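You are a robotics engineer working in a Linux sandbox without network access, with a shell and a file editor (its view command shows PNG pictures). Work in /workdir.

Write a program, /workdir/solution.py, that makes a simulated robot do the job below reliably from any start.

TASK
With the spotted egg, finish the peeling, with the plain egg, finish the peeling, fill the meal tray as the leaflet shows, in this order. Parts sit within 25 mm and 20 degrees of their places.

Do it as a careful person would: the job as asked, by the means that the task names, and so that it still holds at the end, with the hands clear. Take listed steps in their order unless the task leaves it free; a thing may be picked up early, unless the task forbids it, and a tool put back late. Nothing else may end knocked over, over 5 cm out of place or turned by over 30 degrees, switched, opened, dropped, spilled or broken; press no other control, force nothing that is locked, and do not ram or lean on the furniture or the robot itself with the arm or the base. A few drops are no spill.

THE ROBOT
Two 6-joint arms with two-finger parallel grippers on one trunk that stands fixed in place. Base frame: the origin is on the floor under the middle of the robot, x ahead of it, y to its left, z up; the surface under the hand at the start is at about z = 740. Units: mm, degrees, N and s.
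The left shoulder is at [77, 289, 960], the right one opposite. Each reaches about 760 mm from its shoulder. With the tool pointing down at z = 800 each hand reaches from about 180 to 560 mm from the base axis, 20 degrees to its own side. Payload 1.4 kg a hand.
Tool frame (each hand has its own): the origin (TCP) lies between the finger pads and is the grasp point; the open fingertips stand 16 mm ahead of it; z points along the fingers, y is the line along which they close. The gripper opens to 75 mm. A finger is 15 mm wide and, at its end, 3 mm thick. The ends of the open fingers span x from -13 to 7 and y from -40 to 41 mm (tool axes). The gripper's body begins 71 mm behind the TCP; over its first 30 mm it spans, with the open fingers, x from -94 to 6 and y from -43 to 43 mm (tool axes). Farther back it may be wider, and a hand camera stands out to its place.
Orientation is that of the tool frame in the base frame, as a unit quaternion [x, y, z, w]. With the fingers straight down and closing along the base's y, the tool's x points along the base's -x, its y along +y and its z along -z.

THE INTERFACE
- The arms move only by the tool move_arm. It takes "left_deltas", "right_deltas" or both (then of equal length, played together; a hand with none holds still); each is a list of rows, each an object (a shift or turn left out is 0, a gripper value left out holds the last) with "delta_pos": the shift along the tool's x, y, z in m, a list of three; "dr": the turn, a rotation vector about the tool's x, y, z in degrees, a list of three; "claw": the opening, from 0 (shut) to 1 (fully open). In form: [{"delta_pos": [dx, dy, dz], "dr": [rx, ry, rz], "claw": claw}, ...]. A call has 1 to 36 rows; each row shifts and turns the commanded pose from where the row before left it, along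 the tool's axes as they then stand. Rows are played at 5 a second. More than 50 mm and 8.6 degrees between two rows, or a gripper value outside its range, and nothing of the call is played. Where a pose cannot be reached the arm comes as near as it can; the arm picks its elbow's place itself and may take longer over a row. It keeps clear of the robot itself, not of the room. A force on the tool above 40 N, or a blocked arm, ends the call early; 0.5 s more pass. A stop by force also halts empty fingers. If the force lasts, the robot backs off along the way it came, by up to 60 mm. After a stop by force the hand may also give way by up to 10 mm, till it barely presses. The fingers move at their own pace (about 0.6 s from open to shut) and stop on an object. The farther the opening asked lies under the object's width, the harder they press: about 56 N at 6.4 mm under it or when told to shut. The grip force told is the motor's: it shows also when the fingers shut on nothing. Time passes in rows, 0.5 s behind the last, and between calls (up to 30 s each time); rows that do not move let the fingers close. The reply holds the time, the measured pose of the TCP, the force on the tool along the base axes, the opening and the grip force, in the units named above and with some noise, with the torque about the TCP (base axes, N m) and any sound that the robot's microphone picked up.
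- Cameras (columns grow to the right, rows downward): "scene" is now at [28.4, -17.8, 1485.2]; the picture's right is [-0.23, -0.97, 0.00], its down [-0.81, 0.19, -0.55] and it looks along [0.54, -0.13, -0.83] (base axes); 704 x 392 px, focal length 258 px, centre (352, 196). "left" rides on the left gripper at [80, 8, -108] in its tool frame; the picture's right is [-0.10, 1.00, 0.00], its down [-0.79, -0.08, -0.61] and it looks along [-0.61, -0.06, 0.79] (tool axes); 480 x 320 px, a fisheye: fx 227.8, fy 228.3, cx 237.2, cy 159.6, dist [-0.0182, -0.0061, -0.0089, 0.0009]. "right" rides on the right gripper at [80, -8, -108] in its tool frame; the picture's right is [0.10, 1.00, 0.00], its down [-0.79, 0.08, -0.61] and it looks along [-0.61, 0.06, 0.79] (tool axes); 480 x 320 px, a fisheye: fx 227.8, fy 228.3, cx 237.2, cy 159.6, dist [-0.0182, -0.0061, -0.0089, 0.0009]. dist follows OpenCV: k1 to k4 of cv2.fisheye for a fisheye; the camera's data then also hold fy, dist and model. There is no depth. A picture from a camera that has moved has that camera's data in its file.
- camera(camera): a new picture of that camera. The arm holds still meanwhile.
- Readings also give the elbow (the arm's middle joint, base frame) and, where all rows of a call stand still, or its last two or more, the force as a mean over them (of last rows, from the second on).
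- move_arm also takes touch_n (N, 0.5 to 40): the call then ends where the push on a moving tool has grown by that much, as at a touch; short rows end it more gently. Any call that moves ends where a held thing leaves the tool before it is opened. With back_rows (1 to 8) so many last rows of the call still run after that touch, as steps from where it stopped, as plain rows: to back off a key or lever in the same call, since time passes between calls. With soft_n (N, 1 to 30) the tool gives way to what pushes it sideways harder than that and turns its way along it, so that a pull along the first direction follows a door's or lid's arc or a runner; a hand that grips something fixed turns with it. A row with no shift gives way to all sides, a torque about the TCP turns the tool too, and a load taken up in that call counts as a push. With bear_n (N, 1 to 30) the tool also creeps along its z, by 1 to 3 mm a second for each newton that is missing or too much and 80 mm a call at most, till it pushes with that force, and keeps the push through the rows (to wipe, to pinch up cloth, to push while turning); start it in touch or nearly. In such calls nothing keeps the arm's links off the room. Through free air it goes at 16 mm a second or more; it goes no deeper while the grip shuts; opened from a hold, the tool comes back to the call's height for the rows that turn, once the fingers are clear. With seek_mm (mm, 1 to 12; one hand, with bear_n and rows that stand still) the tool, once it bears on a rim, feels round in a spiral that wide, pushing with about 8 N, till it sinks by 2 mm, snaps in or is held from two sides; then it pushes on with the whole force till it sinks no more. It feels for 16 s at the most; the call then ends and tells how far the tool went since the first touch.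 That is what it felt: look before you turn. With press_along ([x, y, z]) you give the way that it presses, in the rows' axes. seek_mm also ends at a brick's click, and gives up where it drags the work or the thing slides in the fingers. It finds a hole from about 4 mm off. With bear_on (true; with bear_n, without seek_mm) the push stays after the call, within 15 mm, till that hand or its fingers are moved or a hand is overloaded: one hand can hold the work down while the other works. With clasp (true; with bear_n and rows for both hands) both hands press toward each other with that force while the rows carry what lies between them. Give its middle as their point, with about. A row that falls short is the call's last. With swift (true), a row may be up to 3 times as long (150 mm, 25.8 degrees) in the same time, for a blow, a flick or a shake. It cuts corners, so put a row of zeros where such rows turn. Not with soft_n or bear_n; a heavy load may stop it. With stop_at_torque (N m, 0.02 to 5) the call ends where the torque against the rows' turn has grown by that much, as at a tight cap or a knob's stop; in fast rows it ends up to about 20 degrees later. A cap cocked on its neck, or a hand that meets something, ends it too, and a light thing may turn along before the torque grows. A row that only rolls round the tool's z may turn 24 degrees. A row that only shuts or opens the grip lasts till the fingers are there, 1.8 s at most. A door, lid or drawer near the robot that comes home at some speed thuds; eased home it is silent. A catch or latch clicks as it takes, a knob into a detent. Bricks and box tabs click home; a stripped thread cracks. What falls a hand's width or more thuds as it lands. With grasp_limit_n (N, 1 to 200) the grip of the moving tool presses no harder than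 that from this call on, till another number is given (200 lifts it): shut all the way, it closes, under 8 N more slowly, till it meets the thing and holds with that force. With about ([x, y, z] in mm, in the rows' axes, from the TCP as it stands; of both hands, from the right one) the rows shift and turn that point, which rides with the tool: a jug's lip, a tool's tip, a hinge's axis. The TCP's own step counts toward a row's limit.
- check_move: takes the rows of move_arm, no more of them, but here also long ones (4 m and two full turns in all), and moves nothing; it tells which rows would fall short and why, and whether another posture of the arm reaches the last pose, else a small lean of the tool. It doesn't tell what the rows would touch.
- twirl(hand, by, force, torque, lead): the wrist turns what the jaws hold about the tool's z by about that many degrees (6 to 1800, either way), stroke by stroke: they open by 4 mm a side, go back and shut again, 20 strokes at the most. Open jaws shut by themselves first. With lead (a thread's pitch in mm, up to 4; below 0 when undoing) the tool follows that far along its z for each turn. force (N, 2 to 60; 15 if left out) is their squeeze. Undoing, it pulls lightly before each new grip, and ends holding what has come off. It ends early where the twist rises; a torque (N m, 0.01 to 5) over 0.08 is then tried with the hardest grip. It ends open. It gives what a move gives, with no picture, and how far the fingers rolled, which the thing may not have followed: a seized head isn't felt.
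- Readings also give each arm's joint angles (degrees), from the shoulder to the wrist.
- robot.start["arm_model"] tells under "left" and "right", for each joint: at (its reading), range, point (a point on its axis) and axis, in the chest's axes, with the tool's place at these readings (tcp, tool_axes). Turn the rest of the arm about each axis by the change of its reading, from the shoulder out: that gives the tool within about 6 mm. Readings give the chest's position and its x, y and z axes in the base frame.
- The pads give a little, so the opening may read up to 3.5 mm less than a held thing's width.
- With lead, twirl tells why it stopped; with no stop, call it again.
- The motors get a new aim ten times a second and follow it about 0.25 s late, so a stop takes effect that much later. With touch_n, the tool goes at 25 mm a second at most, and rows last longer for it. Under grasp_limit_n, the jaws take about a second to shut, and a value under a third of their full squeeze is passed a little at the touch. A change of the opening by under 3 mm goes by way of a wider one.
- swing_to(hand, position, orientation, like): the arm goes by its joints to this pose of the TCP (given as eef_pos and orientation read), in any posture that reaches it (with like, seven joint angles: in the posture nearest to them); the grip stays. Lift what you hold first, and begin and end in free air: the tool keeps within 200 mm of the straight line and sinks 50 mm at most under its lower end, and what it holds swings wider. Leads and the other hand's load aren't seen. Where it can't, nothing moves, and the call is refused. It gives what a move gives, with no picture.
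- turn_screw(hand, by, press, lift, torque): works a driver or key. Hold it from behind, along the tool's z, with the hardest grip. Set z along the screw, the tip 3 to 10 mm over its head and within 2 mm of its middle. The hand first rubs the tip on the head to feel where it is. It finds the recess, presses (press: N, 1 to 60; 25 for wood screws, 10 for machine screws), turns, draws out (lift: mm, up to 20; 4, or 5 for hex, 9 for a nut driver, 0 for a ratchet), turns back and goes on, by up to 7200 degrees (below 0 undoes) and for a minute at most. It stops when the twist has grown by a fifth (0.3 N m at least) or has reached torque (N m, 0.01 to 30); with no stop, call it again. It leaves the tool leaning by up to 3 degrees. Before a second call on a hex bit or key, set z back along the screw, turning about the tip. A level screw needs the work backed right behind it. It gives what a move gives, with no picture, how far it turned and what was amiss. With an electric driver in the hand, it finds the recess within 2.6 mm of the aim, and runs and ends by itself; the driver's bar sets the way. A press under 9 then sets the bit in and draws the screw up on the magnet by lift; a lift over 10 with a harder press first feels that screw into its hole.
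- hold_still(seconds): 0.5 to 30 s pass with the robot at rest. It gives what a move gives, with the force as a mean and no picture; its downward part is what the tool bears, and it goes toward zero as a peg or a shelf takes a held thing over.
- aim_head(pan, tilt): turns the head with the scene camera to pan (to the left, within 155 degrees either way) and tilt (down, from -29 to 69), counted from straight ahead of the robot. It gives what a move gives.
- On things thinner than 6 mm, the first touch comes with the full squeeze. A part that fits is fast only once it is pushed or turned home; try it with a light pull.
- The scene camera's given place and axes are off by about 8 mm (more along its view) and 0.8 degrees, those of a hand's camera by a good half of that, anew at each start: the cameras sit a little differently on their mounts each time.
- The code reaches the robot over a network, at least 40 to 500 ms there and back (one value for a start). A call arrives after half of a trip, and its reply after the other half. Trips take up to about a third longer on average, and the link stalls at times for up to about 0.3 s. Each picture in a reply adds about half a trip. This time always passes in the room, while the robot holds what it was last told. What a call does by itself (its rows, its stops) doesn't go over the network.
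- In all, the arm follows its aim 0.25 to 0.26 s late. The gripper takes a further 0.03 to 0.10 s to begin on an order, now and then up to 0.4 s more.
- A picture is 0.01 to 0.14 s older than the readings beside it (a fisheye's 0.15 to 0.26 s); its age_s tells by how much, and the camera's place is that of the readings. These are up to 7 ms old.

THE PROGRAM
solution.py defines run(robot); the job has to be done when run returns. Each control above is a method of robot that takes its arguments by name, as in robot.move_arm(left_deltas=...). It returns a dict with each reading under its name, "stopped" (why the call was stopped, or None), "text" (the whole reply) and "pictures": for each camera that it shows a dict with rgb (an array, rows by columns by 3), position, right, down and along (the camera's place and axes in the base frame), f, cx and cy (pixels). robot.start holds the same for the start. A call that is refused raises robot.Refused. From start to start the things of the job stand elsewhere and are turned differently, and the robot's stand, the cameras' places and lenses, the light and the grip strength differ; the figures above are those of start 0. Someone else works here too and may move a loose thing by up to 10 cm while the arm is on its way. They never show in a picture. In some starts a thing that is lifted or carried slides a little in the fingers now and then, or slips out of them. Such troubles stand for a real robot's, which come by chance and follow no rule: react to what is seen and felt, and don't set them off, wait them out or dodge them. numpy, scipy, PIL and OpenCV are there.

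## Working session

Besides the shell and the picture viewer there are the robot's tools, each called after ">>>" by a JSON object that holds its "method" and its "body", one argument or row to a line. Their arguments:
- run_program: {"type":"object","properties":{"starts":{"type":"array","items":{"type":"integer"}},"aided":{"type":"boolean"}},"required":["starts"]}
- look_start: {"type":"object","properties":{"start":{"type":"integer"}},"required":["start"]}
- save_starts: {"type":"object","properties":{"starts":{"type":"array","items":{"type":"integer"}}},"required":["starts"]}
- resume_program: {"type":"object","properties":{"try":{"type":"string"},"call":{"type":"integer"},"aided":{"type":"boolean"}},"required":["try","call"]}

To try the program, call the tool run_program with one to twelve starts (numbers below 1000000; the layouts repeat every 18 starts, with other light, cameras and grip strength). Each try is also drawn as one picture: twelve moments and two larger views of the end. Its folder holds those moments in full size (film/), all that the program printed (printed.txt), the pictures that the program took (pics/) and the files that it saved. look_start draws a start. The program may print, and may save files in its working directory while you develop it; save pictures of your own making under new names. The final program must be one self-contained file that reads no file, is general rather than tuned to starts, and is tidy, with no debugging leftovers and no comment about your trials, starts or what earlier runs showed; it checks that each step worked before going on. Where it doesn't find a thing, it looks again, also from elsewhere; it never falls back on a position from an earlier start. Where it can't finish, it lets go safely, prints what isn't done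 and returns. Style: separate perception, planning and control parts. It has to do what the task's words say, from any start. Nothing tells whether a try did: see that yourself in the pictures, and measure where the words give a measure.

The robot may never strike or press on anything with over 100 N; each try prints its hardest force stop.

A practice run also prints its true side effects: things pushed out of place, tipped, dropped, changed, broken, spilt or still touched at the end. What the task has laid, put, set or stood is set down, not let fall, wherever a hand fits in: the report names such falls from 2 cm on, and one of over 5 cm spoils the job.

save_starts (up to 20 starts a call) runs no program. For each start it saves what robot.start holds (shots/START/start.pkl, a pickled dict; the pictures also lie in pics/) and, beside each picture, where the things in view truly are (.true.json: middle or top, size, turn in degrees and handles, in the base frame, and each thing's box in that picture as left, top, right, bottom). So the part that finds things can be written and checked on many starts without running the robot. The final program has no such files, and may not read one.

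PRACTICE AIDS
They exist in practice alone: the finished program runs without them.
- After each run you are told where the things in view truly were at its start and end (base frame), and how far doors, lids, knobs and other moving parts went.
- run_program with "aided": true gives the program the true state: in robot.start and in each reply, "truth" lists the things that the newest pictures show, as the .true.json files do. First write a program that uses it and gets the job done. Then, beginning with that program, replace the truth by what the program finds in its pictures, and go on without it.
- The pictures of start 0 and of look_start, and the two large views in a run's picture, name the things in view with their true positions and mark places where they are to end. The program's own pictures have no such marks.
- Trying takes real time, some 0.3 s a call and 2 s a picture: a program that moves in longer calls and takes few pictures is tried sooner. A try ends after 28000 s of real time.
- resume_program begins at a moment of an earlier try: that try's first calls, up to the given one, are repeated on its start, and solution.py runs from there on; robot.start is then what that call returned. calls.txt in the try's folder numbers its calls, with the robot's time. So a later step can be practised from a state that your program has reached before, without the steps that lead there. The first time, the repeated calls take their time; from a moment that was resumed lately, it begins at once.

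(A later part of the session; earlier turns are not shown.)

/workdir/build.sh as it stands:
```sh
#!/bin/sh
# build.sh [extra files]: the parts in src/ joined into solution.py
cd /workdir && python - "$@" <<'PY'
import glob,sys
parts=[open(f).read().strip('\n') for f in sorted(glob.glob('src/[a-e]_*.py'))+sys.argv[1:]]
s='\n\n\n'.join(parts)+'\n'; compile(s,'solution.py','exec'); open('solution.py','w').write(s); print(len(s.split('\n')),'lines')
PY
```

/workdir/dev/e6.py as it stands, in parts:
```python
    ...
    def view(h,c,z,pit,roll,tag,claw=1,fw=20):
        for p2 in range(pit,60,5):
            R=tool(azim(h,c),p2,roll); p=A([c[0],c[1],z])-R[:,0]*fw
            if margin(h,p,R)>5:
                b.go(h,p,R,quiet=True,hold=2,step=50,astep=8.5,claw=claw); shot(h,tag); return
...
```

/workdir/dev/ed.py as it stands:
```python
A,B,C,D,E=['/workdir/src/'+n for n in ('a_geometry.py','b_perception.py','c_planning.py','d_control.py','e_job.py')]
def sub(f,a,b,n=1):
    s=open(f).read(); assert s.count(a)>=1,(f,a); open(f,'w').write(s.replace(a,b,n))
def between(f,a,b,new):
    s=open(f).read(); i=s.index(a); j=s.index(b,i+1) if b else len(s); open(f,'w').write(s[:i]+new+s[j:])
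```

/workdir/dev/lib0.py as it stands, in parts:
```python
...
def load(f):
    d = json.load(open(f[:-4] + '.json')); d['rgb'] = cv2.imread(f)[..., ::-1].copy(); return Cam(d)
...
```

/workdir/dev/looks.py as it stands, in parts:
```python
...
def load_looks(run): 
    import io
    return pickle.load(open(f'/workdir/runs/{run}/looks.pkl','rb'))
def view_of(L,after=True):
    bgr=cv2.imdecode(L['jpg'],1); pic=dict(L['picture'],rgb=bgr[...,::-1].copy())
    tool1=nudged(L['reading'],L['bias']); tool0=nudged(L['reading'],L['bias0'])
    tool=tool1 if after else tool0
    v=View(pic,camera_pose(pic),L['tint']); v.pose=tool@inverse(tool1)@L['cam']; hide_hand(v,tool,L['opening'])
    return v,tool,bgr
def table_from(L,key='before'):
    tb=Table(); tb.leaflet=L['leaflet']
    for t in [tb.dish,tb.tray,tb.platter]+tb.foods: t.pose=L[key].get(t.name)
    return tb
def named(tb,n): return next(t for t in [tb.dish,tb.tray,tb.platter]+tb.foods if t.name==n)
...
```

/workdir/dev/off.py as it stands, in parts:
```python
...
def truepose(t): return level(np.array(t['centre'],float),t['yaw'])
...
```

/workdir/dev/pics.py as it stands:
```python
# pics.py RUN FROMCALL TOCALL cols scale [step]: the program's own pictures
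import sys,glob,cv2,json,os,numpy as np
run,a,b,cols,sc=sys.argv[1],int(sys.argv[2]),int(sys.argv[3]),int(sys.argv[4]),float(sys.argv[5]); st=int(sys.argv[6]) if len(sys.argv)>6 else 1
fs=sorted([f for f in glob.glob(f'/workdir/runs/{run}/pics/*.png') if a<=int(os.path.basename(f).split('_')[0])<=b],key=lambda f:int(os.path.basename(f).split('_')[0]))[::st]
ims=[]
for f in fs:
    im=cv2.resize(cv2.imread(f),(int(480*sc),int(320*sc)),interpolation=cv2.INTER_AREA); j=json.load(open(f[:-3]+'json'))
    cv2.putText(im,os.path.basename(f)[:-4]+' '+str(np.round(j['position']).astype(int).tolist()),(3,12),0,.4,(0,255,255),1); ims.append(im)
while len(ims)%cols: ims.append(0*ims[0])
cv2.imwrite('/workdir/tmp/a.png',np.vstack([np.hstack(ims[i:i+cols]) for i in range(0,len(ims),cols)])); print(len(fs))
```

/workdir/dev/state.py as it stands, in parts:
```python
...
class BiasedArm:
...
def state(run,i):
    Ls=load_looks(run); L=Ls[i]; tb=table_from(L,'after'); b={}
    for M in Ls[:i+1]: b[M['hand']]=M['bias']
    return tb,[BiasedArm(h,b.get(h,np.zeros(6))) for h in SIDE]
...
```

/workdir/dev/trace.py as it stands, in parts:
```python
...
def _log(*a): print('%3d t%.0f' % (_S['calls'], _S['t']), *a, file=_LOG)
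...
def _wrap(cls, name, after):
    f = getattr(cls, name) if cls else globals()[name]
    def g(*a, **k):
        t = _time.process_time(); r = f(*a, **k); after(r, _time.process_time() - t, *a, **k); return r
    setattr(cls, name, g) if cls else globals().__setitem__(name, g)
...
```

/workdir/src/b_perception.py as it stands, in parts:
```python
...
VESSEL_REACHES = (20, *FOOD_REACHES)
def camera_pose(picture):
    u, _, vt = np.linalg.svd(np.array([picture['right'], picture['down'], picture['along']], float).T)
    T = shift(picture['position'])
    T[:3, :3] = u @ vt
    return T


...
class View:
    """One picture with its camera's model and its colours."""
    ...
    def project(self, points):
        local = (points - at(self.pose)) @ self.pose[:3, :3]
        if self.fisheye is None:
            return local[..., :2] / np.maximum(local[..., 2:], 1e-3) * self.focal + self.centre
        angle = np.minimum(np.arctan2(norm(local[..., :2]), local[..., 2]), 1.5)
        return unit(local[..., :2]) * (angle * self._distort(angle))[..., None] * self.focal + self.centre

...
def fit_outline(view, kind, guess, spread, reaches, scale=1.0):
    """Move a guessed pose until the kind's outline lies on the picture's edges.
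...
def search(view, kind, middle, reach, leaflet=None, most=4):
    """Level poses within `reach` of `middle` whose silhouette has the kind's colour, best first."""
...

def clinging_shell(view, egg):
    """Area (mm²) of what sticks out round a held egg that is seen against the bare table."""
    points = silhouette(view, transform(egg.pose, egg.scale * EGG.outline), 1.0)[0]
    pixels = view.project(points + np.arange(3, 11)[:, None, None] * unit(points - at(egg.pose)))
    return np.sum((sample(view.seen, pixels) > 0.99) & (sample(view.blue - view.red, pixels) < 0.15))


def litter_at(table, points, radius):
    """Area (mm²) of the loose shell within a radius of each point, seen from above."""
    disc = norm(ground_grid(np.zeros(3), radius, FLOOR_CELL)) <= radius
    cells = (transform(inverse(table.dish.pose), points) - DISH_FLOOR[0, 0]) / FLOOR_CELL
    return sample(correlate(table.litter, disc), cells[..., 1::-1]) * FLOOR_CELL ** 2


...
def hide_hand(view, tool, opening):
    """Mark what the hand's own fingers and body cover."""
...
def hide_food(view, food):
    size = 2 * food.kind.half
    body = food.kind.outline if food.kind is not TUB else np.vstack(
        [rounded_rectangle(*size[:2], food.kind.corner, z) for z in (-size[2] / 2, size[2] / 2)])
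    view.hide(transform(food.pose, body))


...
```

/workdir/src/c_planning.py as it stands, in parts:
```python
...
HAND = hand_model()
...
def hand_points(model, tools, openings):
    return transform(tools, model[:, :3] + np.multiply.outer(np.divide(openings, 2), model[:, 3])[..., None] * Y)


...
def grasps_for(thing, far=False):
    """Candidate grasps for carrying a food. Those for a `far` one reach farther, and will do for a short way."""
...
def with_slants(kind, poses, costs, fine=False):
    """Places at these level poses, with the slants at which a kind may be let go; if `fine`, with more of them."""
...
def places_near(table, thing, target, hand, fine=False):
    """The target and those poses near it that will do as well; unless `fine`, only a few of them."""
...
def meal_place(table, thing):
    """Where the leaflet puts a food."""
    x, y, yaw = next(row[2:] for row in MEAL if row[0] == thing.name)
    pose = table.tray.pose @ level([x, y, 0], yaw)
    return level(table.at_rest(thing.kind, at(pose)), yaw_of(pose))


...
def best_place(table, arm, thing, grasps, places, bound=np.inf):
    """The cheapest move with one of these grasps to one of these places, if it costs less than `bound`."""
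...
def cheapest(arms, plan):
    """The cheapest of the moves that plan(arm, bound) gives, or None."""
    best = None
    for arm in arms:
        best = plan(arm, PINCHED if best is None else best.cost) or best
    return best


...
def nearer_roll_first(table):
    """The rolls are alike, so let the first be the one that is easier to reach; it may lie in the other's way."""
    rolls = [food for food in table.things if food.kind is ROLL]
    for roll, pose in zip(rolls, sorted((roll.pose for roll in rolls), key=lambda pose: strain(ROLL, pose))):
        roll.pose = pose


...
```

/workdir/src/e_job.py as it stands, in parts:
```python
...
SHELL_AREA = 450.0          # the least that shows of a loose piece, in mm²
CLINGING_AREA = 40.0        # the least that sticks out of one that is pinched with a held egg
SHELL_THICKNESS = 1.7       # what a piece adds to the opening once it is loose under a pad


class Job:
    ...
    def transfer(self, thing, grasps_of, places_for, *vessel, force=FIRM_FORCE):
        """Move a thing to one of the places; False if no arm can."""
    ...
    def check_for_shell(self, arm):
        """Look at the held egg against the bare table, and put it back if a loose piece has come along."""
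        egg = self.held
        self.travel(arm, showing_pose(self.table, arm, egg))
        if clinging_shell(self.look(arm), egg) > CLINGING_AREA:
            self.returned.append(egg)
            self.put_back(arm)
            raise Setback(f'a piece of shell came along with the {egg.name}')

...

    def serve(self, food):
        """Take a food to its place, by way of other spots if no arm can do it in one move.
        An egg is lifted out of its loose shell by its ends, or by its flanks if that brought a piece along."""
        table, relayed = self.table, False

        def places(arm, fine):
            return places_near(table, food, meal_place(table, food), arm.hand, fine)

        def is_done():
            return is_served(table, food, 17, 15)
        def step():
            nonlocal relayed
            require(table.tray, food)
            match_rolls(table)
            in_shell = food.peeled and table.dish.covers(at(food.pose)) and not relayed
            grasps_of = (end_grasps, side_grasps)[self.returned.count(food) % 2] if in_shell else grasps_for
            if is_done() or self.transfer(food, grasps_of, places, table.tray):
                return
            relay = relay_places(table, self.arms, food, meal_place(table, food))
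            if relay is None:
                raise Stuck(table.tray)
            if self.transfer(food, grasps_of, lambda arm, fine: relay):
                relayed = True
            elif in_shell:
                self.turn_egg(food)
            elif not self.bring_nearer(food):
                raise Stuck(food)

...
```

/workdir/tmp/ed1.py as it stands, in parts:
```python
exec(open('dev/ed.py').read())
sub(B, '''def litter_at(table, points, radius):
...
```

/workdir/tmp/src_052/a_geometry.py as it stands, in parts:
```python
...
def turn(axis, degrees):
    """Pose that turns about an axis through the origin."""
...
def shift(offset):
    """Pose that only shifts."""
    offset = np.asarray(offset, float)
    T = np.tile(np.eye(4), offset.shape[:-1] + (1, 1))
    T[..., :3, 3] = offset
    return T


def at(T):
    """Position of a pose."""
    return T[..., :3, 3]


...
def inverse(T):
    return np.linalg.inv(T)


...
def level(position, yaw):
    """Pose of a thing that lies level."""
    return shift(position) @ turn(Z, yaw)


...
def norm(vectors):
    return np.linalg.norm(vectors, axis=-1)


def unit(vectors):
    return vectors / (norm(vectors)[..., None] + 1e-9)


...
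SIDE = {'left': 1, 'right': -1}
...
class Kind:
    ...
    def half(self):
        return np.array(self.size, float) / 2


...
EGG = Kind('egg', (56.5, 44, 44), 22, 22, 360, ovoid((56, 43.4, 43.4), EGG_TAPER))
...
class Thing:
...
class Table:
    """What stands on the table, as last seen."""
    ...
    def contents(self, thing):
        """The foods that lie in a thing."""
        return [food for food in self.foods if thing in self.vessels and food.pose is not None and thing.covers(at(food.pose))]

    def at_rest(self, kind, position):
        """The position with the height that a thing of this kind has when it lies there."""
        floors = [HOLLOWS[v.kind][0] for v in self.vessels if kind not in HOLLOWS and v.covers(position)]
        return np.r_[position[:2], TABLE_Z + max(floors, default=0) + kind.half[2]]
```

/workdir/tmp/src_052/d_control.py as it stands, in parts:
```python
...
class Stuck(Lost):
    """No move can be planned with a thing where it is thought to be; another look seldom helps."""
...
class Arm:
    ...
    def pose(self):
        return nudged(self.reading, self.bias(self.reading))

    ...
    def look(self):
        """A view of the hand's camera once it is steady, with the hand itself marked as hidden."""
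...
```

View /workdir/tmp/a.png

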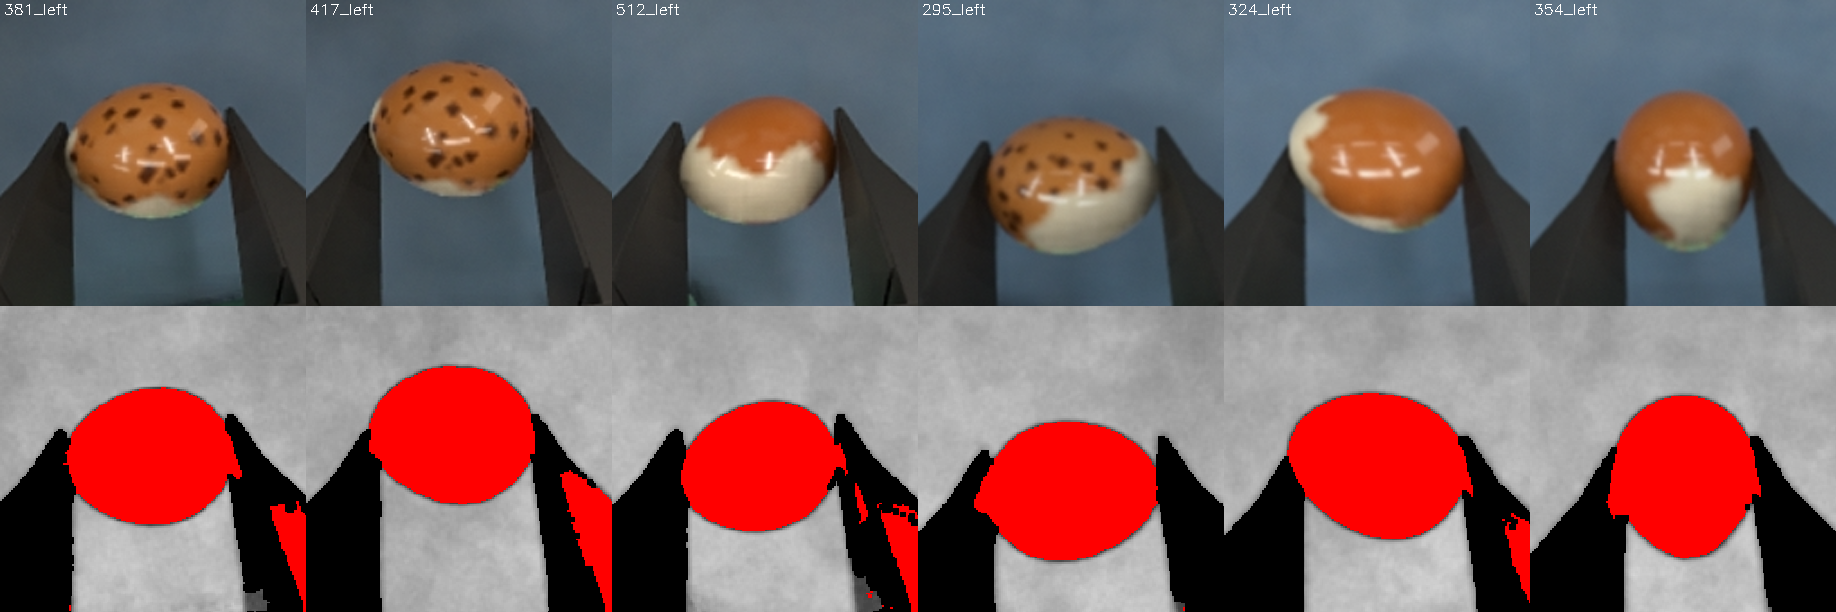

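```bash
cd /workdir; sed -n '/^def hide_hand/,/^def [a-z]/p' src/b_perception.py | head -30; cat > dev/clingbench.py <<'EOF'
import sys,re,os
sys.argv=sys.argv[:1]
exec(open('/workdir/dev/looks.py').read())
cases=[]
for run in sorted(glob.glob('runs/05[124-9]*')):
    run=run[5:]; ids=[]
    if run.startswith('051'): ids=[int(l.split()[1]) for l in open(f'runs/{run}/printed.txt') if l.startswith('CLING')]
    elif os.path.exists(f'runs/{run}/trace.txt'): ids=[int(x) for x in re.findall(r'CLING .* look (\d+)',open(f'runs/{run}/trace.txt').read())]
    if ids: Ls=load_looks(run)
    for i in ids:
        L=Ls[i]; v,tool,bgr=view_of(L); tb=table_from(L,'after'); e=named(tb,L['held']); e.peeled=not run.startswith('051'); hide_food(v,e); cases.append((f'{run[:3]}_{run[9:]}/{i}',v,e))
for run,n,o in [('053_start233','381_left',53),('053_start233','417_left',53),('053_start233','512_left',50),('053_start240','295_left',53),('053_start240','324_left',53),('053_start240','354_left',42)]:
    j=json.load(open(f'runs/{run}/pics/{n}.json')); p=dict(j,rgb=cv2.imread(f'runs/{run}/pics/{n}.png')[...,::-1].copy()); v=View(p,camera_pose(p))
    M=np.eye(4); M[:3,:3]=np.array([[-0.10,1,0],[-0.79,-0.08,-0.61],[-0.61,-0.06,0.79]]).T; u,_,w=np.linalg.svd(M[:3,:3]); M[:3,:3]=u@w; M[:3,3]=[80,8,-108]
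    tool=v.pose@inverse(M); hide_hand(v,tool,o); e=Thing('e',EGG,tool@shift(14*Z)@turn(Z,90),True); cases.append((n,v,e))
def measure(view,egg,R,grow):
    size=norm(at(egg.pose)-at(view.pose))/view.focal[0]
    covered=((view.blue-view.red<0.15)|~view.seen).astype(np.uint8)
    disc=cv2.getStructuringElement(cv2.MORPH_ELLIPSE,(2*int(R/size)+1,)*2)
    rounded=cv2.dilate(cv2.morphologyEx(covered,cv2.MORPH_OPEN,disc),np.ones((grow,grow)))
    rows,cols=np.nonzero((covered>rounded)&view.seen)
    return np.sum(norm(np.c_[cols,rows]-view.project(at(egg.pose)))*size<42)*size**2
for n,v,e in cases: print(n,'now %.0f |'%clinging_shell(v,e),*['%4.0f'%measure(v,e,R,g) for R in (14,17,19) for g in (1,3,5)])
EOF
python dev/clingbench.py
```

```text
def hide_hand(view, tool, opening):
    """Mark what the hand's own fingers and body cover."""
    finger = np.array([[8, -0.8, 17], [8, 3, 17], [-8, -0.5, 12], [-70, 0, -36], [8, 0, -60], [8, 30, -52],
                       [8, 33, -62]]) + opening / 2 * Y
    for side in (1, -1):
        view.hide(transform(tool, finger * [1, side, 1]))
    view.hide(transform(tool, np.stack(combinations([-94, 9], [-46, 46], [-110, -57]), -1)))


# ---------------------------------------------------------------- keeping track of the table

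def share_in_view(view, table, thing):
051_218/6 now 8 |    4    0    0    4    0    0    6    0    0
051_218/14 now 0 |    0    0    0    0    0    0    0    0    0
051_219/6 now 0 |    0    0    0    0    0    0    0    0    0
051_219/14 now 0 |    0    0    0    0    0    0    0    0    0
051_220/22 now 144 |    4    0    0    6    0    0   16    4    0
051_220/31 now 0 |    0    0    0    0    0    0    0    0    0
051_221/6 now 0 |    0    0    0    0    0    0    0    0    0
051_221/14 now 0 |    0    0    0    0    0    0    0    0    0
051_222/6 now 0 |    0    0    0    0    0    0    0    0    0
051_222/14 now 93 |   60   50   40   62   52   42   69   59   48
051_224/6 now 0 |    0    0    0    0    0    0    0    0    0
051_224/15 now 0 |    0    0    0    0    0    0    0    0    0
052_0/36 now 0 |    0    0    0    0    0    0    0    0    0
052_0/42 now 0 |    0    0    0    0    0    0    0    0    0
052_0/51 now 10 |    2    0    0    2    0    0    3    0    0
052_0/57 now 0 |    0    0    0    0    0    0    0    0    0
052_1/36 now 0 |    0    0    0    0    0    0    0    0    0
052_1/42 now 0 |    0    0    0    0    0    0    0    0    0
052_1/47 now 0 |    0    0    0    0    0    0    0    0    0
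052_1/52 now 0 |    0    0    0    0    0    0    0    0    0
052_14/37 now 0 |    0    0    0    0    0    0    0    0    0
052_14/42 now 0 |    0    0    0    0    0    0    0    0    0
052_14/47 now 0 |    0    0    0    0    0    0    0    0    0
052_14/53 now 0 |    0    0    0    0    0    0    0    0    0
052_15/44 now 0 |    0    0    0    0    0    0    0    0    0
052_15/50 now 0 |    0    0    0    0    0    0    0    0    0
052_15/56 now 0 |    0    0    0    0    0    0    0    0    0
052_15/62 now 0 |    0    0    0    0    0    0    0    0    0
052_16/46 now 0 |    0    0    0    0    0    0    0    0    0
052_16/53 now 0 |    0    0    0    0    0    0    0    0    0
052_16/65 now 0 |    0    0    0    0    0    0    0    0    0
052_16/71 now 0 |    0    0    0    0    0    0    0    0    0
052_17/36 now 0 |    0    0    0    0    0    0    0    0    0
052_17/42 now 0 |    0    0    0    0    0    0    0    0    0
052_17/52 now 0 |    0    0    0    0    0    0    0    0    0
052_17/63 now 0 |    0    0    0    0    0    0    0    0    0
381_left now 75 |    6    0    0    9    0    0   10    0    0
417_left now 393 |    8    0    0   11    0    0   12    0    0
512_left now 101 |    4    0    0    5    0    0   11    0    0
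295_left now 353 |    4    0    0    5    0    0    7    0    0
324_left now 290 |    4    0    0    7    0    0    9    0    0
354_left now 255 |    5    0    0   13    0    0   14    1    0
```

```bash
cd /workdir; python - <<'EOF'
s=open('dev/clingbench.py').read()
s=s[:s.index('def measure')].replace(" hide_food(v,e); "," ")+'''
def measure(view,egg):
    size=norm(at(egg.pose)-at(view.pose))/view.focal[0]
    table=view.blue-view.red>0.15
    rows,cols=np.nonzero(~table&(cv2.dilate(table.astype(np.uint8),np.ones((3,3)))>0)&(cv2.erode(view.seen.astype(np.uint8),np.ones((5,5)))>0))
    edge=(np.c_[cols,rows]-view.project(at(egg.pose)))*size
    edge=edge[norm(edge)<42]
    edge=edge-edge.mean(0)
    terms=np.c_[edge,edge**2,edge[:,0]*edge[:,1]]
    miss=12*(terms@np.linalg.lstsq(terms,np.ones(len(edge)),rcond=None)[0]-1)
    return len(edge),miss.std(),np.percentile(miss,97),np.percentile(abs(miss),90)
def refit(view,egg):
    fit=fit_outline(view,EGG,egg.pose,(6,6,6,20,20,20),VESSEL_REACHES,egg.scale)
    return clinging_shell(view,replace(egg,pose=fit.pose))
for n,v,e in cases: print(n,'refit %.0f |'%refit(v,e),*['%5.2f'%x for x in measure(v,e)])
'''
open('dev/clingbench.py','w').write(s)
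EOF
python dev/clingbench.py
```

```text
051_218/6 refit 0 | 199.00  0.52  0.94  0.86
051_218/14 refit 0 | 201.00  0.46  0.84  0.75
051_219/6 refit 0 | 197.00  0.32  0.58  0.52
051_219/14 refit 0 | 191.00  0.30  0.60  0.46
051_220/22 refit 32 | 161.00  0.77  1.33  1.32
051_220/31 refit 0 | 173.00  0.31  0.57  0.50
051_221/6 refit 0 | 182.00  0.35  0.65  0.61
051_221/14 refit 0 | 188.00  0.37  0.65  0.56
051_222/6 refit 0 | 172.00  0.33  0.59  0.52
051_222/14 refit 122 | 222.00  1.67  3.08  3.17
051_224/6 refit 0 | 188.00  0.39  0.77  0.63
051_224/15 refit 0 | 193.00  0.33  0.66  0.54
052_0/36 refit 0 | 215.00  0.41  0.74  0.68
052_0/42 refit 0 | 203.00  0.52  0.84  0.87
052_0/51 refit 0 | 210.00  0.35  0.59  0.58
052_0/57 refit 0 | 195.00  0.44  0.75  0.72
052_1/36 refit 0 | 211.00  0.33  0.62  0.58
052_1/42 refit 0 | 195.00  0.43  0.71  0.72
052_1/47 refit 0 | 214.00  0.44  0.83  0.73
052_1/52 refit 0 | 188.00  0.36  0.59  0.58
052_14/37 refit 0 | 228.00  0.39  0.66  0.63
052_14/42 refit 0 | 186.00  0.25  0.42  0.41
052_14/47 refit 0 | 224.00  0.30  0.53  0.50
052_14/53 refit 0 | 183.00  0.35  0.65  0.60
052_15/44 refit 0 | 205.00  0.38  0.64  0.63
052_15/50 refit 0 | 167.00  0.30  0.52  0.50
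052_15/56 refit 0 | 204.00  0.37  0.66  0.60
052_15/62 refit 0 | 168.00  0.34  0.60  0.55
052_16/46 refit 0 | 211.00  0.49  0.82  0.77
052_16/53 refit 0 | 186.00  0.44  0.79  0.76
052_16/65 refit 0 | 223.00  0.41  0.70  0.66
052_16/71 refit 0 | 179.00  0.26  0.42  0.40
052_17/36 refit 0 | 203.00  0.41  0.81  0.69
052_17/42 refit 0 | 169.00  0.31  0.55  0.53
052_17/52 refit 0 | 209.00  0.39  0.68  0.63
052_17/63 refit 0 | 160.00  0.27  0.47  0.43
381_left refit 20 | 218.00  0.32  0.58  0.54
417_left refit 22 | 246.00  0.43  0.80  0.71
512_left refit 40 | 186.00  0.29  0.53  0.49
295_left refit 187 | 191.00  0.31  0.52  0.51
324_left refit 54 | 219.00  0.46  0.75  0.70
354_left refit 303 | 180.00  0.47  0.86  0.78
```

```bash
cd /workdir; python - <<'EOF'
exec(open('dev/ed.py').read())
between(B,'def clinging_shell(','def litter_at(','''def raggedness(view, egg):
    """How far the outline of a held egg, seen against the bare table, strays from an ellipse."""
    bare = (view.blue - view.red > 0.15).astype(np.uint8)
    clear = cv2.erode(view.seen.astype(np.uint8), np.ones((5, 5)))
    rows, columns = np.nonzero((cv2.dilate(bare, np.ones((3, 3))) - bare) * clear)
    edge = (np.c_[columns, rows] - view.project(at(egg.pose))) * norm(at(egg.pose) - at(view.pose)) / view.focal[0]
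    x, y = edge[norm(edge) < 42].T
    terms = np.c_[x, y, x * x, y * y, x * y]
    return np.std(terms @ np.linalg.lstsq(terms, np.ones(len(x)), rcond=None)[0]) * EGG.half.mean() / 2


''')
sub(E,"CLINGING_AREA = 40.0        # the least that sticks out of one that is pinched with a held egg\n","")
sub(E,"""once it is loose under a pad
""","""once it is loose under a pad
RAGGED = 0.65               # an egg's outline is rounder than this unless a piece is pinched with it
""")
sub(E,"clinging_shell(self.look(arm), egg) > CLINGING_AREA","raggedness(arm.look(), egg) > RAGGED")
s=open('dev/clingbench.py').read()
s=s[:s.index('def measure')]+"print([(n,round(raggedness(v,e),2)) for n,v,e in cases])\n"
open('dev/clingbench.py','w').write(s)
EOF
python dev/clingbench.py | sed 's/np.float64//g'; sed -n '/    def look(self):/,/^$/p' src/d_control.py
python - <<'EOF'
import glob,re,numpy as np
n=0;same=0;E=[]
for f in sorted(glob.glob('/workdir/runs/0[45]*/trace.txt')):
    t=open(f).read()
    if 'PEELED plain' not in t: continue
    for l in t[t.index('PEELED plain'):].split('\n'):
        m=re.search(r'held (spot|plai)\(([-\d]+),([-\d]+),([-\d]+);([-\d]+)\)~[-\d]+ (same|\[)',l)
        if m: E.append((m[6]=='same',int(m[5]),f[14:-10],l[:22]))
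e=np.array([(a,b) for a,b,*_ in E]); print(len(e),'same',e[:,0].sum(),'rms fit',np.sqrt(np.mean(e[e[:,0]==0,1]**2)),np.sort(abs(e[:,1]))[-15:]); print([x for x in E if x[0] or abs(x[1])>11])
EOF
```

```text
[('051_218/6', (0.53)), ('051_218/14', (0.46)), ('051_219/6', (0.32)), ('051_219/14', (0.3)), ('051_220/22', (0.83)), ('051_220/31', (0.3)), ('051_221/6', (0.35)), ('051_221/14', (0.36)), ('051_222/6', (0.33)), ('051_222/14', (1.67)), ('051_224/6', (0.39)), ('051_224/15', (0.34)), ('052_0/36', (0.41)), ('052_0/42', (0.52)), ('052_0/51', (0.34)), ('052_0/57', (0.44)), ('052_1/36', (0.33)), ('052_1/42', (0.43)), ('052_1/47', (0.44)), ('052_1/52', (0.36)), ('052_14/37', (0.39)), ('052_14/42', (0.25)), ('052_14/47', (0.31)), ('052_14/53', (0.36)), ('052_15/44', (0.38)), ('052_15/50', (0.3)), ('052_15/56', (0.37)), ('052_15/62', (0.35)), ('052_16/46', (0.49)), ('052_16/53', (0.45)), ('052_16/65', (0.4)), ('052_16/71', (0.26)), ('052_17/36', (0.41)), ('052_17/42', (0.32)), ('052_17/52', (0.4)), ('052_17/63', (0.27)), ('381_left', (0.32)), ('417_left', (0.49)), ('512_left', (0.29)), ('295_left', (0.41)), ('324_left', (0.47)), ('354_left', (0.5))]
    def look(self):
        """A view of the hand's camera once it is steady, with the hand itself marked as hidden."""
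        for _ in range(4):
            before = self.reading
            self._play([self.command])
            if norm(step_between(before, self.reading) * [1, 1, 1, 3, 3, 3]) < 2.5:
                break
        picture = self.robot.camera(camera=self.hand)['pictures'][self.hand]
        view = View(picture, camera_pose(picture), self.tint)
        self.tint = view.tint
        mount = inverse(self.reading) @ view.pose
        if len(self.mounts) < 5 and self.opening > FULL_OPENING - 1.5:
            error = mount_error(view, self.reading)
            if error is not None:
                self.mounts.append(step_between(mount, inverse(self.reading) @ nudged(view.pose, error)))
        view.pose = self.pose @ nudged(mount, np.median(self.mounts or [np.zeros(6)], 0))
        hide_hand(view, self.pose, self.opening)
        return view
151 same 22 rms fit 4.974352826902373 [ 8  8  8  8  8  9 10 13 13 13 15 18 21 21 23]
[(True, -4, '041_start29', '343 t545 look#44 l[438'), (True, 3, '041_start30', '273 t455 look#40 l[598'), (True, -7, '041_start34', '226 t345 look#34 l[537'), (True, -5, '041_start34', '251 t390 look#38 l[484'), (True, -4, '041_start34', '254 t393 look#39 l[488'), (True, 5, '041_start36', '285 t465 look#40 l[401'), (True, 5, '041_start38', '395 t627 look#56 l[591'), (True, -4, '041_start39', '269 t421 look#38 l[495'), (True, 2, '041_start40', '324 t512 look#43 l[515'), (False, 13, '041_start89', '371 t680 look#48 r[595'), (False, -13, '041_start89', '498 t1063 look#69 l[58'), (True, 23, '043_start43', '286 t464 look#41 l[576'), (False, 21, '043_start43', '289 t467 look#42 l[570'), (True, 1, '043_start43', '340 t563 look#50 l[516'), (True, 5, '043_start44', '268 t460 look#37 l[470'), (True, -9, '043_start48', '308 t513 look#46 l[600'), (True, 18, '043_start50',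 '293 t471 look#40 r[533'), (False, -21, '043_start53', '316 t536 look#45 l[528'), (True, -15, '043_start53', '339 t602 look#49 l[398'), (True, -8, '043_start56', '301 t494 look#45 l[587'), (True, -6, '047_start200', '435 t793 look#59 r[639'), (True, -5, '047_start200', '462 t844 look#63 l[589'), (True, 4, '047_start208', '308 t436 look#41 l[498'), (True, 3, '052_start16', '453 t714 look#66 r[485'), (True, -3, '052_start17', '393 t676 look#59 l[514'), (True, 1, '052_start17', '459 t787 look#71 r[595'), (False, 13, '052_start17', '488 t833 look#75 l[594')]
```

```bash
cd /workdir; python dev/pics.py 053_start230 290 560 8 0.48; cp tmp/a.png tmp/b.png; grep -n "" runs/053_start230/calls.txt | sed -n '1,3p'; grep -n -i "left the tool" runs/053_start230/calls.txt runs/053_start232/calls.txt | cut -c1-200; python dev/pics.py 053_start240 470 540 6 0.5
```

```text
44
1:1 4.2 s move_arm
2:2 5.5 s aim_head
3:3 5.5 s camera
10
```

View /workdir/tmp/b.png

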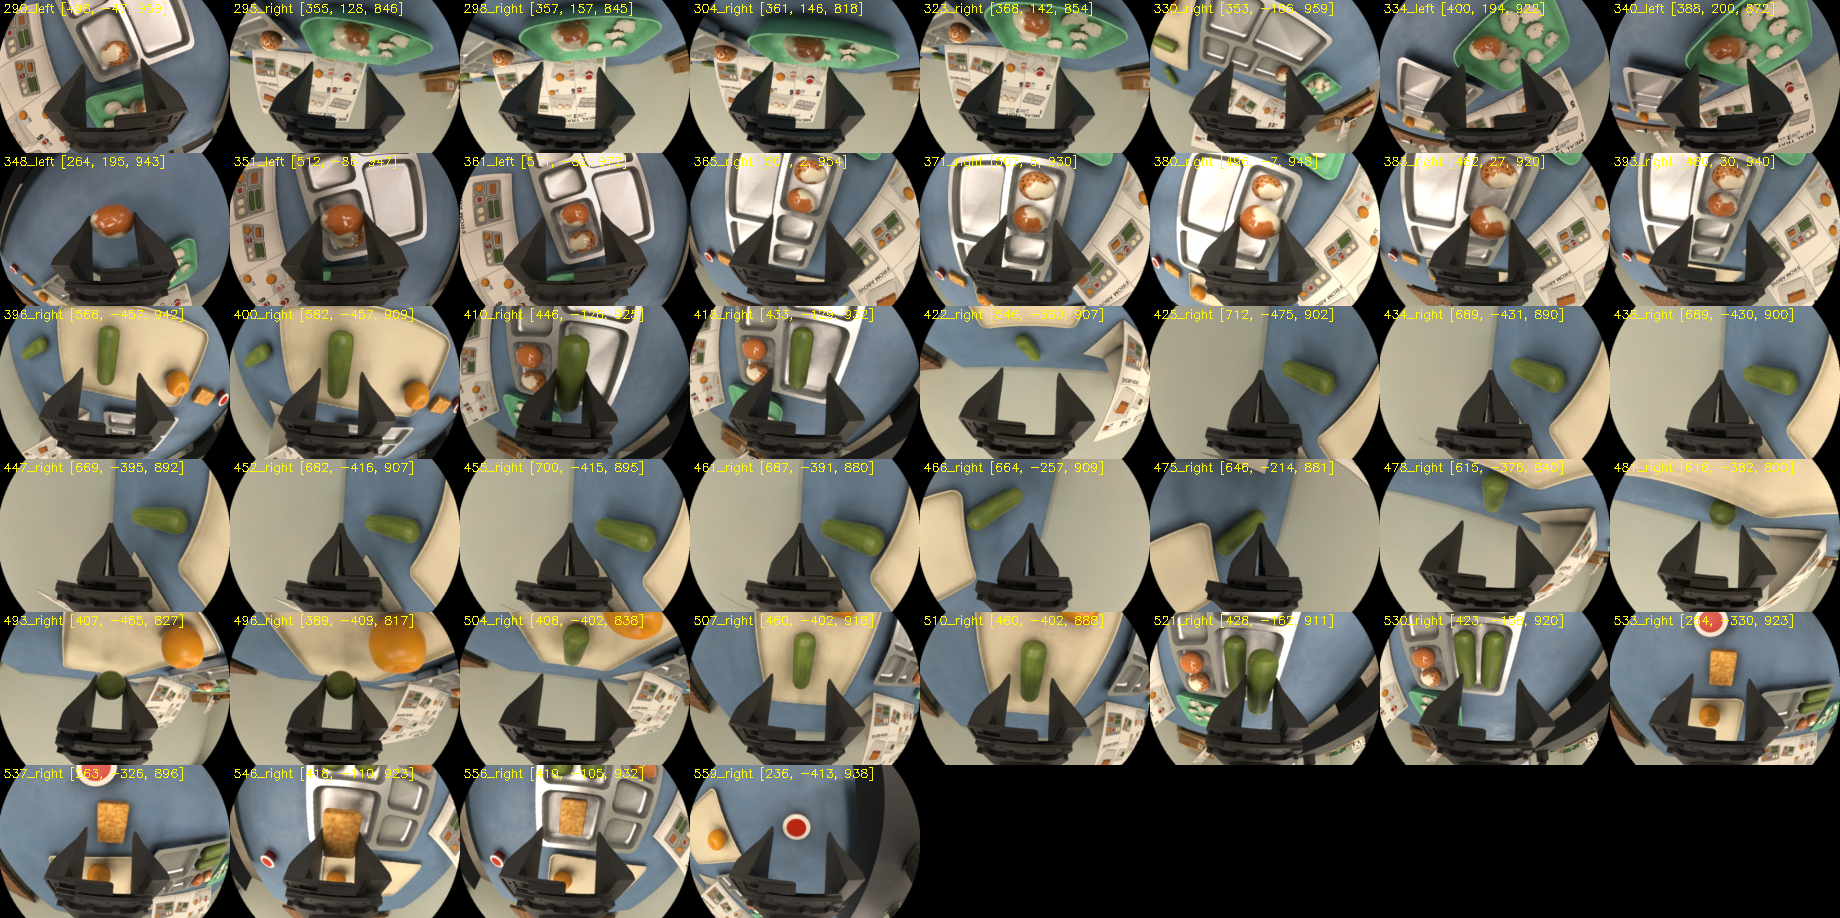

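View /workdir/tmp/a.png

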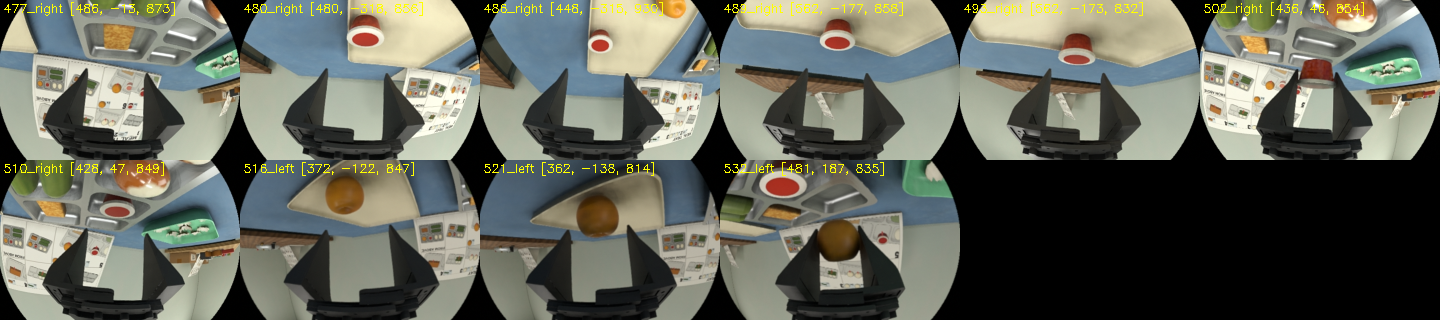

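```bash
cd /workdir; sed -n '/^def places_near/,/^def is_served/p' src/c_planning.py; sed -n '/^MEAL/,/^$/p' src/a_geometry.py; grep -n "TRAY: " -A3 src/a_geometry.py; cat > dev/blocked.py <<'EOF'
import sys
args=sys.argv[1:]; sys.argv=sys.argv[:1]
exec(open('/workdir/dev/state.py').read())
arms=[BiasedArm(h) for h in SIDE]
def feasible(tb,thing):
    grasps = grasps_for(thing)
    lowest = (hand_points(HAND, grasps.tool, grasps.width + 18)[..., 2] - HAND[:, 4]).min(-1)
    grasps = grasps[lowest > at(thing.pose)[2] - thing.kind.half[2] + 1.5]
    m=cheapest(arms, lambda arm, bound: best_place(tb, arm, thing, grasps, places_near(tb, thing, meal_place(tb,thing), arm.hand), bound))
    return '--' if m is None else '%2.0f'%m.cost
for s in map(int,args):
    T=json.load(open(f'shots/{s}/pics/000_scene.true.json'))['things']; tb=Table()
    for v in (tb.tray,tb.dish,tb.platter): v.pose=truepose([t for t in T if KIND[t['name']] is v.kind][0])
    out=[]; nearer_roll_first(tb) if 0 else None
    for a,b in ((0,1),(2,3)):
        A_,B_=tb.foods[a],tb.foods[b]; A_.peeled=B_.peeled=a==0
        B_.pose=level(tb.at_rest(B_.kind,np.array([300.,350,0])),0); pa,pb=meal_place(tb,A_),meal_place(tb,B_)
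        for d,y in [(0,0),(5,0),(5,12),(9,0),(9,12),(13,0),(16,0)]:
            A_.pose=shift(d*unit(at(pb)-at(pa)))@pa@turn(Z,y*(1 if a==0 else .4)); out.append(feasible(tb,B_))
        A_.pose,B_.pose=pa,pb; out.append('|')
    print(s,*out,flush=True)
EOF
(timeout 550 python dev/blocked.py 0 2 4 6 8 10 12 14 16 > tmp/bl0.txt &  timeout 550 python dev/blocked.py 1 3 5 7 9 11 13 15 17 > tmp/bl1.txt; wait); cat tmp/bl0.txt tmp/bl1.txt
```

```text
def places_near(table, thing, target, hand, fine=False):
    """The target and those poses near it that will do as well; unless `fine`, only a few of them."""
    kind = thing.kind
    yaws = np.arange(0, 360, 15) if not kind.period else np.add.outer(np.arange(0, 360, kind.period), either_way(4, 8)).ravel()
    inward = np.outer([6, 12], unit((arm_base(hand) - at(target)) * [1, 1, 0]))
    moves = np.vstack([inward, transform(attitude(target), np.stack(combinations(*[either_way(2.5, 5, 8)] * 2, [0]), -1))])
    move, yaw = combinations(np.arange(len(moves)), yaws)
    poses = shift(moves[move]) @ target @ turn(Z, yaw)
    twins = [replace(food, pose=meal_place(table, food)) for food in others(table, thing) if food.kind is kind]
    left_for_twin = distance_to_things(twins, transform(poses, ring_round(kind, kind.half[2]))).min(-1)
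    costs = ((norm(moves[move]) / 9) ** 2 + (wrap(yaw, kind.period or 15) / (4 if kind is EGG else 7)) ** 2
             + 3 * shortfall(side_room(table, thing, poses), 4, -1, SLACK) + 4 * ramp(left_for_twin, 10, 0) ** 2)
    aside = costs.reshape(len(moves), -1)[len(inward):]
    aside[aside.argsort(0).argsort(0) >= (25 if fine else 1)] = np.inf
    return with_slants(kind, poses, costs, fine)


def meal_place(table, thing):
    """Where the leaflet puts a food."""
    x, y, yaw = next(row[2:] for row in MEAL if row[0] == thing.name)
    pose = table.tray.pose @ level([x, y, 0], yaw)
    return level(table.at_rest(thing.kind, at(pose)), yaw_of(pose))


def is_served(table, food, distance, angle):
MEAL = (('spotted egg', EGG, -98.0, 55.7, 90.0), ('plain egg', EGG, -48.8, 55.7, 90.0),
        ('first roll', ROLL, -54.4, -22.7, 0.0), ('second roll', ROLL, -54.4, -68.7, 0.0),
        ('tempeh', TEMPEH, 78.8, -45.7, 0.0), ('tub', TUB, 22.5, 55.7, 0.0),
        ('tangerine', TANGERINE, 95.8, 55.7, 0.0))

250:           TRAY: (3.5, 4.0, 15.0, [(-73.4, 55.7, 110.2, 80.5), (22.5, 55.7, 62.4, 80.5), (95.8, 55.7, 66.3, 80.5),
251-                                   (-54.4, -45.7, 148.2, 101.7), (78.8, -45.7, 99.7, 101.7)])}
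252-
253-# A grid just above the dish's floor (its own frame), on which loose shell is mapped.
0  2  2  2  3  4  5  5 |  4  5  6  6  7 -- -- |
2  3  3  3  4  5  5  6 |  6  7  7 12  8 -- -- |
1  2  2  2  3  4  5  5 |  4  5  6  6  7 -- -- |
3  2  2  2  3  4  5  5 |  4  5  6  6  7 -- -- |
5  2  2  2  3  4  5  5 |  4  5  6  6  7 -- -- |Traceback (most recent call last):
  File "/workdir/dev/blocked.py", line 13, in <module>
    for v in (tb.tray,tb.dish,tb.platter): v.pose=truepose([t for t in T if KIND[t['name']] is v.kind][0])
                                                           ~~~~~~~~~~~~~~~~~~~~~~~~~~~~~~~~~~~~~~~~~~~^^^
IndexError: list index out of range
```

```bash
cd /workdir; grep -n "places_near(" src/*.py; python - <<'EOF'
exec(open('dev/ed.py').read())
sub(C,'''def is_served(''','''def meal_places(table, food, arm, fine):
    return places_near(table, food, meal_place(table, food), arm.hand, fine)


def is_served(''')
sub(E,'''        def places(arm, fine):
            return places_near(table, food, meal_place(table, food), arm.hand, fine)

''','')
sub(E,"self.transfer(food, grasps_of, places, table.tray)","self.transfer(food, grasps_of, partial(meal_places, table, food), table.tray)")
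sub(E,'''            if relay is None:
                raise Stuck(table.tray)
''','''            if relay is None:
                self.make_room(food)
                raise Stuck(table.tray)
''')
sub(E,'''    def serve(self, food):''','''    def make_room(self, food):
        """Set the other egg or roll down anew if it lies in the tray, but well off its place."""
        table = self.table
        for twin in table.contents(table.tray):
            if twin.kind is food.kind and twin is not food and not is_served(table, twin, 9, 9):
                self.transfer(twin, grasps_for, partial(meal_places, table, twin), table.tray)

    def serve(self, food):''')
EOF
cat dev/serveonly.py; sed -n '/^def match_rolls/,/^$/p;/^def nearer_roll_first/,/^$/p' src/*.py
cat > dev/logcling.py <<'EOF'
_wrap(None, 'raggedness', lambda r, t, v, e: _log('CLING', e.name, '%.2f' % r))
_wrap(Job, 'make_room', lambda r, t, s, f: _log('CLING make room for', f.name))
EOF
cat > dev/forceblock.py <<'EOF'
_mp0 = meal_place; _off = [True]
def meal_place(table, thing):
    p = _mp0(table, thing)
    return p @ shift(-15 * Y) if _off[0] and thing.name == 'first roll' else p
_sv1 = Job.serve
def _sv(s, f):
    _sv1(s, f)
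    if f.name == 'first roll': _off[0] = False
Job.serve = _sv
_pn0 = places_near
def places_near(table, thing, target, hand, fine=False):
    if _off[0] and thing.name == 'first roll':
        poses = target @ turn(Z, np.array([0., 180])); return with_slants(thing.kind, poses, np.zeros(2), fine)
    return _pn0(table, thing, target, hand, fine)
EOF
./build.sh dev/trace.py dev/logcling.py dev/serveonly.py dev/forceblock.py
```

```text
src/c_planning.py:275:def places_near(table, thing, target, hand, fine=False):
src/c_planning.py:388:        table, arm, thing, grasps, places_near(table, thing, target, arm.hand), bound))
src/e_job.py:437:            return places_near(table, food, meal_place(table, food), arm.hand, fine)
def _work(self):
    table = self.table
    self.find_all()
    self.examine(table.dish, *table.eggs)
    self.fill_tray()
Job.work = _work
def nearer_roll_first(table):
    """The rolls are alike, so let the first be the one that is easier to reach; it may lie in the other's way."""
    rolls = [food for food in table.things if food.kind is ROLL]
    for roll, pose in zip(rolls, sorted((roll.pose for roll in rolls), key=lambda pose: strain(ROLL, pose))):
        roll.pose = pose

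def match_rolls(table):
    """Let the rolls trade names if more of them then lie in their places."""
    def served(rolls):
        return sum(is_served(table, roll, 25, 20) for roll in rolls)

2788 lines
```

>>> {"method": "run_program", "body": {
  "starts": [3,5,12,2],
  "aided": true
}}

```text
start 3: the program ran to its end; ended at 464 s after 250 calls; force stops 0; side effects: none; picture: runs/054_start3/film.png
truly, at the start (base frame, mm): spotted egg middle [540.0, 320.0, 765.0], turned -16.0 degrees; plain egg middle [535.0, 238.0, 765.0], turned 9.0 degrees; steel meal tray middle [446.0, -9.0, 753.0], turned -171.0 degrees; rice cake roll middle [674.0, -292.0, 762.0], turned -92.0 degrees; rice cake roll middle [574.0, -303.0, 762.0], turned -102.0 degrees; fried tempeh middle [366.0, -244.0, 749.0], turned 131.0 degrees; chilli sauce tub middle [499.0, -360.0, 758.0], turned -86.0 degrees; tangerine middle [461.0, -266.0, 767.0], turned -92.0 degrees; green peeling dish middle [540.0, 280.0, 755.0], turned -90.0 degrees; serving platter middle [569.0, -289.0, 747.0], turned -92.0 degrees
truly, at the end (base frame, mm): spotted egg middle [550.0, -49.0, 765.0], turned -82.0 degrees; plain egg middle [498.0, -60.0, 765.0], turned -77.0 degrees; steel meal tray middle [446.0, -9.0, 753.0], turned -171.0 degrees; rice cake roll middle [485.0, 68.0, 762.0], turned 9.0 degrees; rice cake roll middle [497.0, 24.0, 762.0], turned -170.0 degrees; fried tempeh middle [358.0, 24.0, 753.0], turned -170.0 degrees; chilli sauce tub middle [433.0, -66.0, 758.0], turned -1.0 degrees; tangerine middle [357.0, -80.0, 767.0], turned -53.0 degrees; green peeling dish middle [540.0, 280.0, 755.0], turned -90.0 degrees; serving platter middle [569.0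, -289.0, 747.0], turned -92.0 degrees
Setback: the tray leaves no way to go on
Not done: the spotted egg is not peeled; the plain egg is not peeled.

start 5: the program ran to its end; ended at 496 s after 272 calls; force stops 0; side effects: none; picture: runs/054_start5/film.png
truly, at the start (base frame, mm): spotted egg middle [540.0, 320.0, 765.0], turned -16.0 degrees; plain egg middle [535.0, 238.0, 765.0], turned 9.0 degrees; steel meal tray middle [398.0, 7.0, 753.0], turned -82.0 degrees; rice cake roll middle [670.0, -275.0, 762.0], turned -90.0 degrees; rice cake roll middle [602.0, -275.0, 762.0], turned -90.0 degrees; fried tempeh middle [377.0, -289.0, 749.0], turned -62.0 degrees; chilli sauce tub middle [512.0, -445.0, 754.0], turned 12.0 degrees; tangerine middle [457.0, -255.0, 767.0], turned -90.0 degrees; green peeling dish middle [540.0, 280.0, 755.0], turned -90.0 degrees; serving platter middle [565.0, -275.0, 747.0], turned -90.0 degrees
truly, at the end (base frame, mm): spotted egg middle [441.0, 121.0, 765.0], turned 5.0 degrees; plain egg middle [447.0, 56.0, 765.0], turned 6.0 degrees; steel meal tray middle [398.0, 7.0, 753.0], turned -82.0 degrees; rice cake roll middle [321.0, 52.0, 762.0], turned -81.0 degrees; rice cake roll middle [367.0, 58.0, 762.0], turned -81.0 degrees; fried tempeh middle [362.0, -81.0, 753.0], turned 99.0 degrees; chilli sauce tub middle [457.0, -6.0, 758.0], turned -158.0 degrees; tangerine middle [468.0, -81.0, 767.0], turned 39.0 degrees; green peeling dish middle [540.0, 280.0, 755.0], turned -90.0 degrees; serving platter middle [583.0, -275.0, 747.0], turned -90.0 degrees
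Setback: the tray leaves no way to go on
Not done: the spotted egg is not peeled; the plain egg is not peeled.

start 12: the program ran to its end; ended at 589 s after 316 calls; force stops 0; side effects: none; picture: runs/054_start12/film.png
truly, at the start (base frame, mm): spotted egg middle [540.0, 320.0, 765.0], turned -16.0 degrees; plain egg middle [535.0, 238.0, 765.0], turned 9.0 degrees; steel meal tray middle [574.0, 12.0, 753.0], turned 175.0 degrees; rice cake roll middle [603.0, -432.0, 758.0], turned -7.0 degrees; rice cake roll middle [653.0, -253.0, 762.0], turned -79.0 degrees; fried tempeh middle [544.0, -224.0, 753.0], turned -85.0 degrees; chilli sauce tub middle [351.0, -91.0, 754.0], turned -105.0 degrees; tangerine middle [471.0, -245.0, 767.0], turned -90.0 degrees; green peeling dish middle [540.0, 280.0, 755.0], turned -90.0 degrees; serving platter middle [579.0, -264.0, 747.0], turned -90.0 degrees
truly, at the end (base frame, mm): spotted egg middle [675.0, -53.0, 765.0], turned -91.0 degrees; plain egg middle [610.0, -53.0, 766.0], turned -85.0 degrees; steel meal tray middle [574.0, 13.0, 753.0], turned 175.0 degrees; rice cake roll middle [630.0, 32.0, 762.0], turned -5.0 degrees; rice cake roll middle [626.0, 80.0, 762.0], turned 175.0 degrees; fried tempeh middle [493.0, 68.0, 753.0], turned 174.0 degrees; chilli sauce tub middle [545.0, -43.0, 758.0], turned -156.0 degrees; tangerine middle [471.0, -34.0, 767.0], turned -78.0 degrees; green peeling dish middle [540.0, 280.0, 755.0], turned -90.0 degrees; serving platter middle [579.0, -264.0, 747.0], turned -90.0 degrees
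Setback: the tray leaves no way to go on
Setback: the right arm stopped: stopped in row 14 (right hand): the held thing left the tool; the commanded pose is now the measured one
Not done: the spotted egg is not peeled; the plain egg is not peeled.

start 2: the program ran to its end; ended at 485 s after 261 calls; force stops 0; side effects: none; picture: runs/054_start2/film.png
truly, at the start (base frame, mm): spotted egg middle [540.0, 320.0, 765.0], turned -16.0 degrees; plain egg middle [535.0, 238.0, 765.0], turned 9.0 degrees; steel meal tray middle [553.0, -19.0, 753.0], turned 176.0 degrees; rice cake roll middle [648.0, -252.0, 762.0], turned 73.0 degrees; rice cake roll middle [499.0, -442.0, 758.0], turned 176.0 degrees; fried tempeh middle [357.0, -196.0, 749.0], turned 144.0 degrees; chilli sauce tub middle [749.0, -306.0, 754.0], turned 28.0 degrees; tangerine middle [457.0, -255.0, 767.0], turned -90.0 degrees; green peeling dish middle [540.0, 280.0, 755.0], turned -90.0 degrees; serving platter middle [565.0, -275.0, 747.0], turned -90.0 degrees
truly, at the end (base frame, mm): spotted egg middle [636.0, -80.0, 766.0], turned -91.0 degrees; plain egg middle [592.0, -85.0, 766.0], turned -90.0 degrees; steel meal tray middle [553.0, -19.0, 753.0], turned 176.0 degrees; rice cake roll middle [610.0, 52.0, 762.0], turned -4.0 degrees; rice cake roll middle [609.0, -1.0, 762.0], turned 177.0 degrees; fried tempeh middle [474.0, 35.0, 753.0], turned 176.0 degrees; chilli sauce tub middle [528.0, -71.0, 758.0], turned 24.0 degrees; tangerine middle [450.0, -68.0, 767.0], turned -110.0 degrees; green peeling dish middle [540.0, 280.0, 755.0], turned -90.0 degrees; serving platter middle [565.0, -275.0, 747.0], turned -90.0 degrees
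Setback: the plain egg is not where it was expected
Setback: the tray leaves no way to go on
Not done: the spotted egg is not peeled; the plain egg is not peeled.
```

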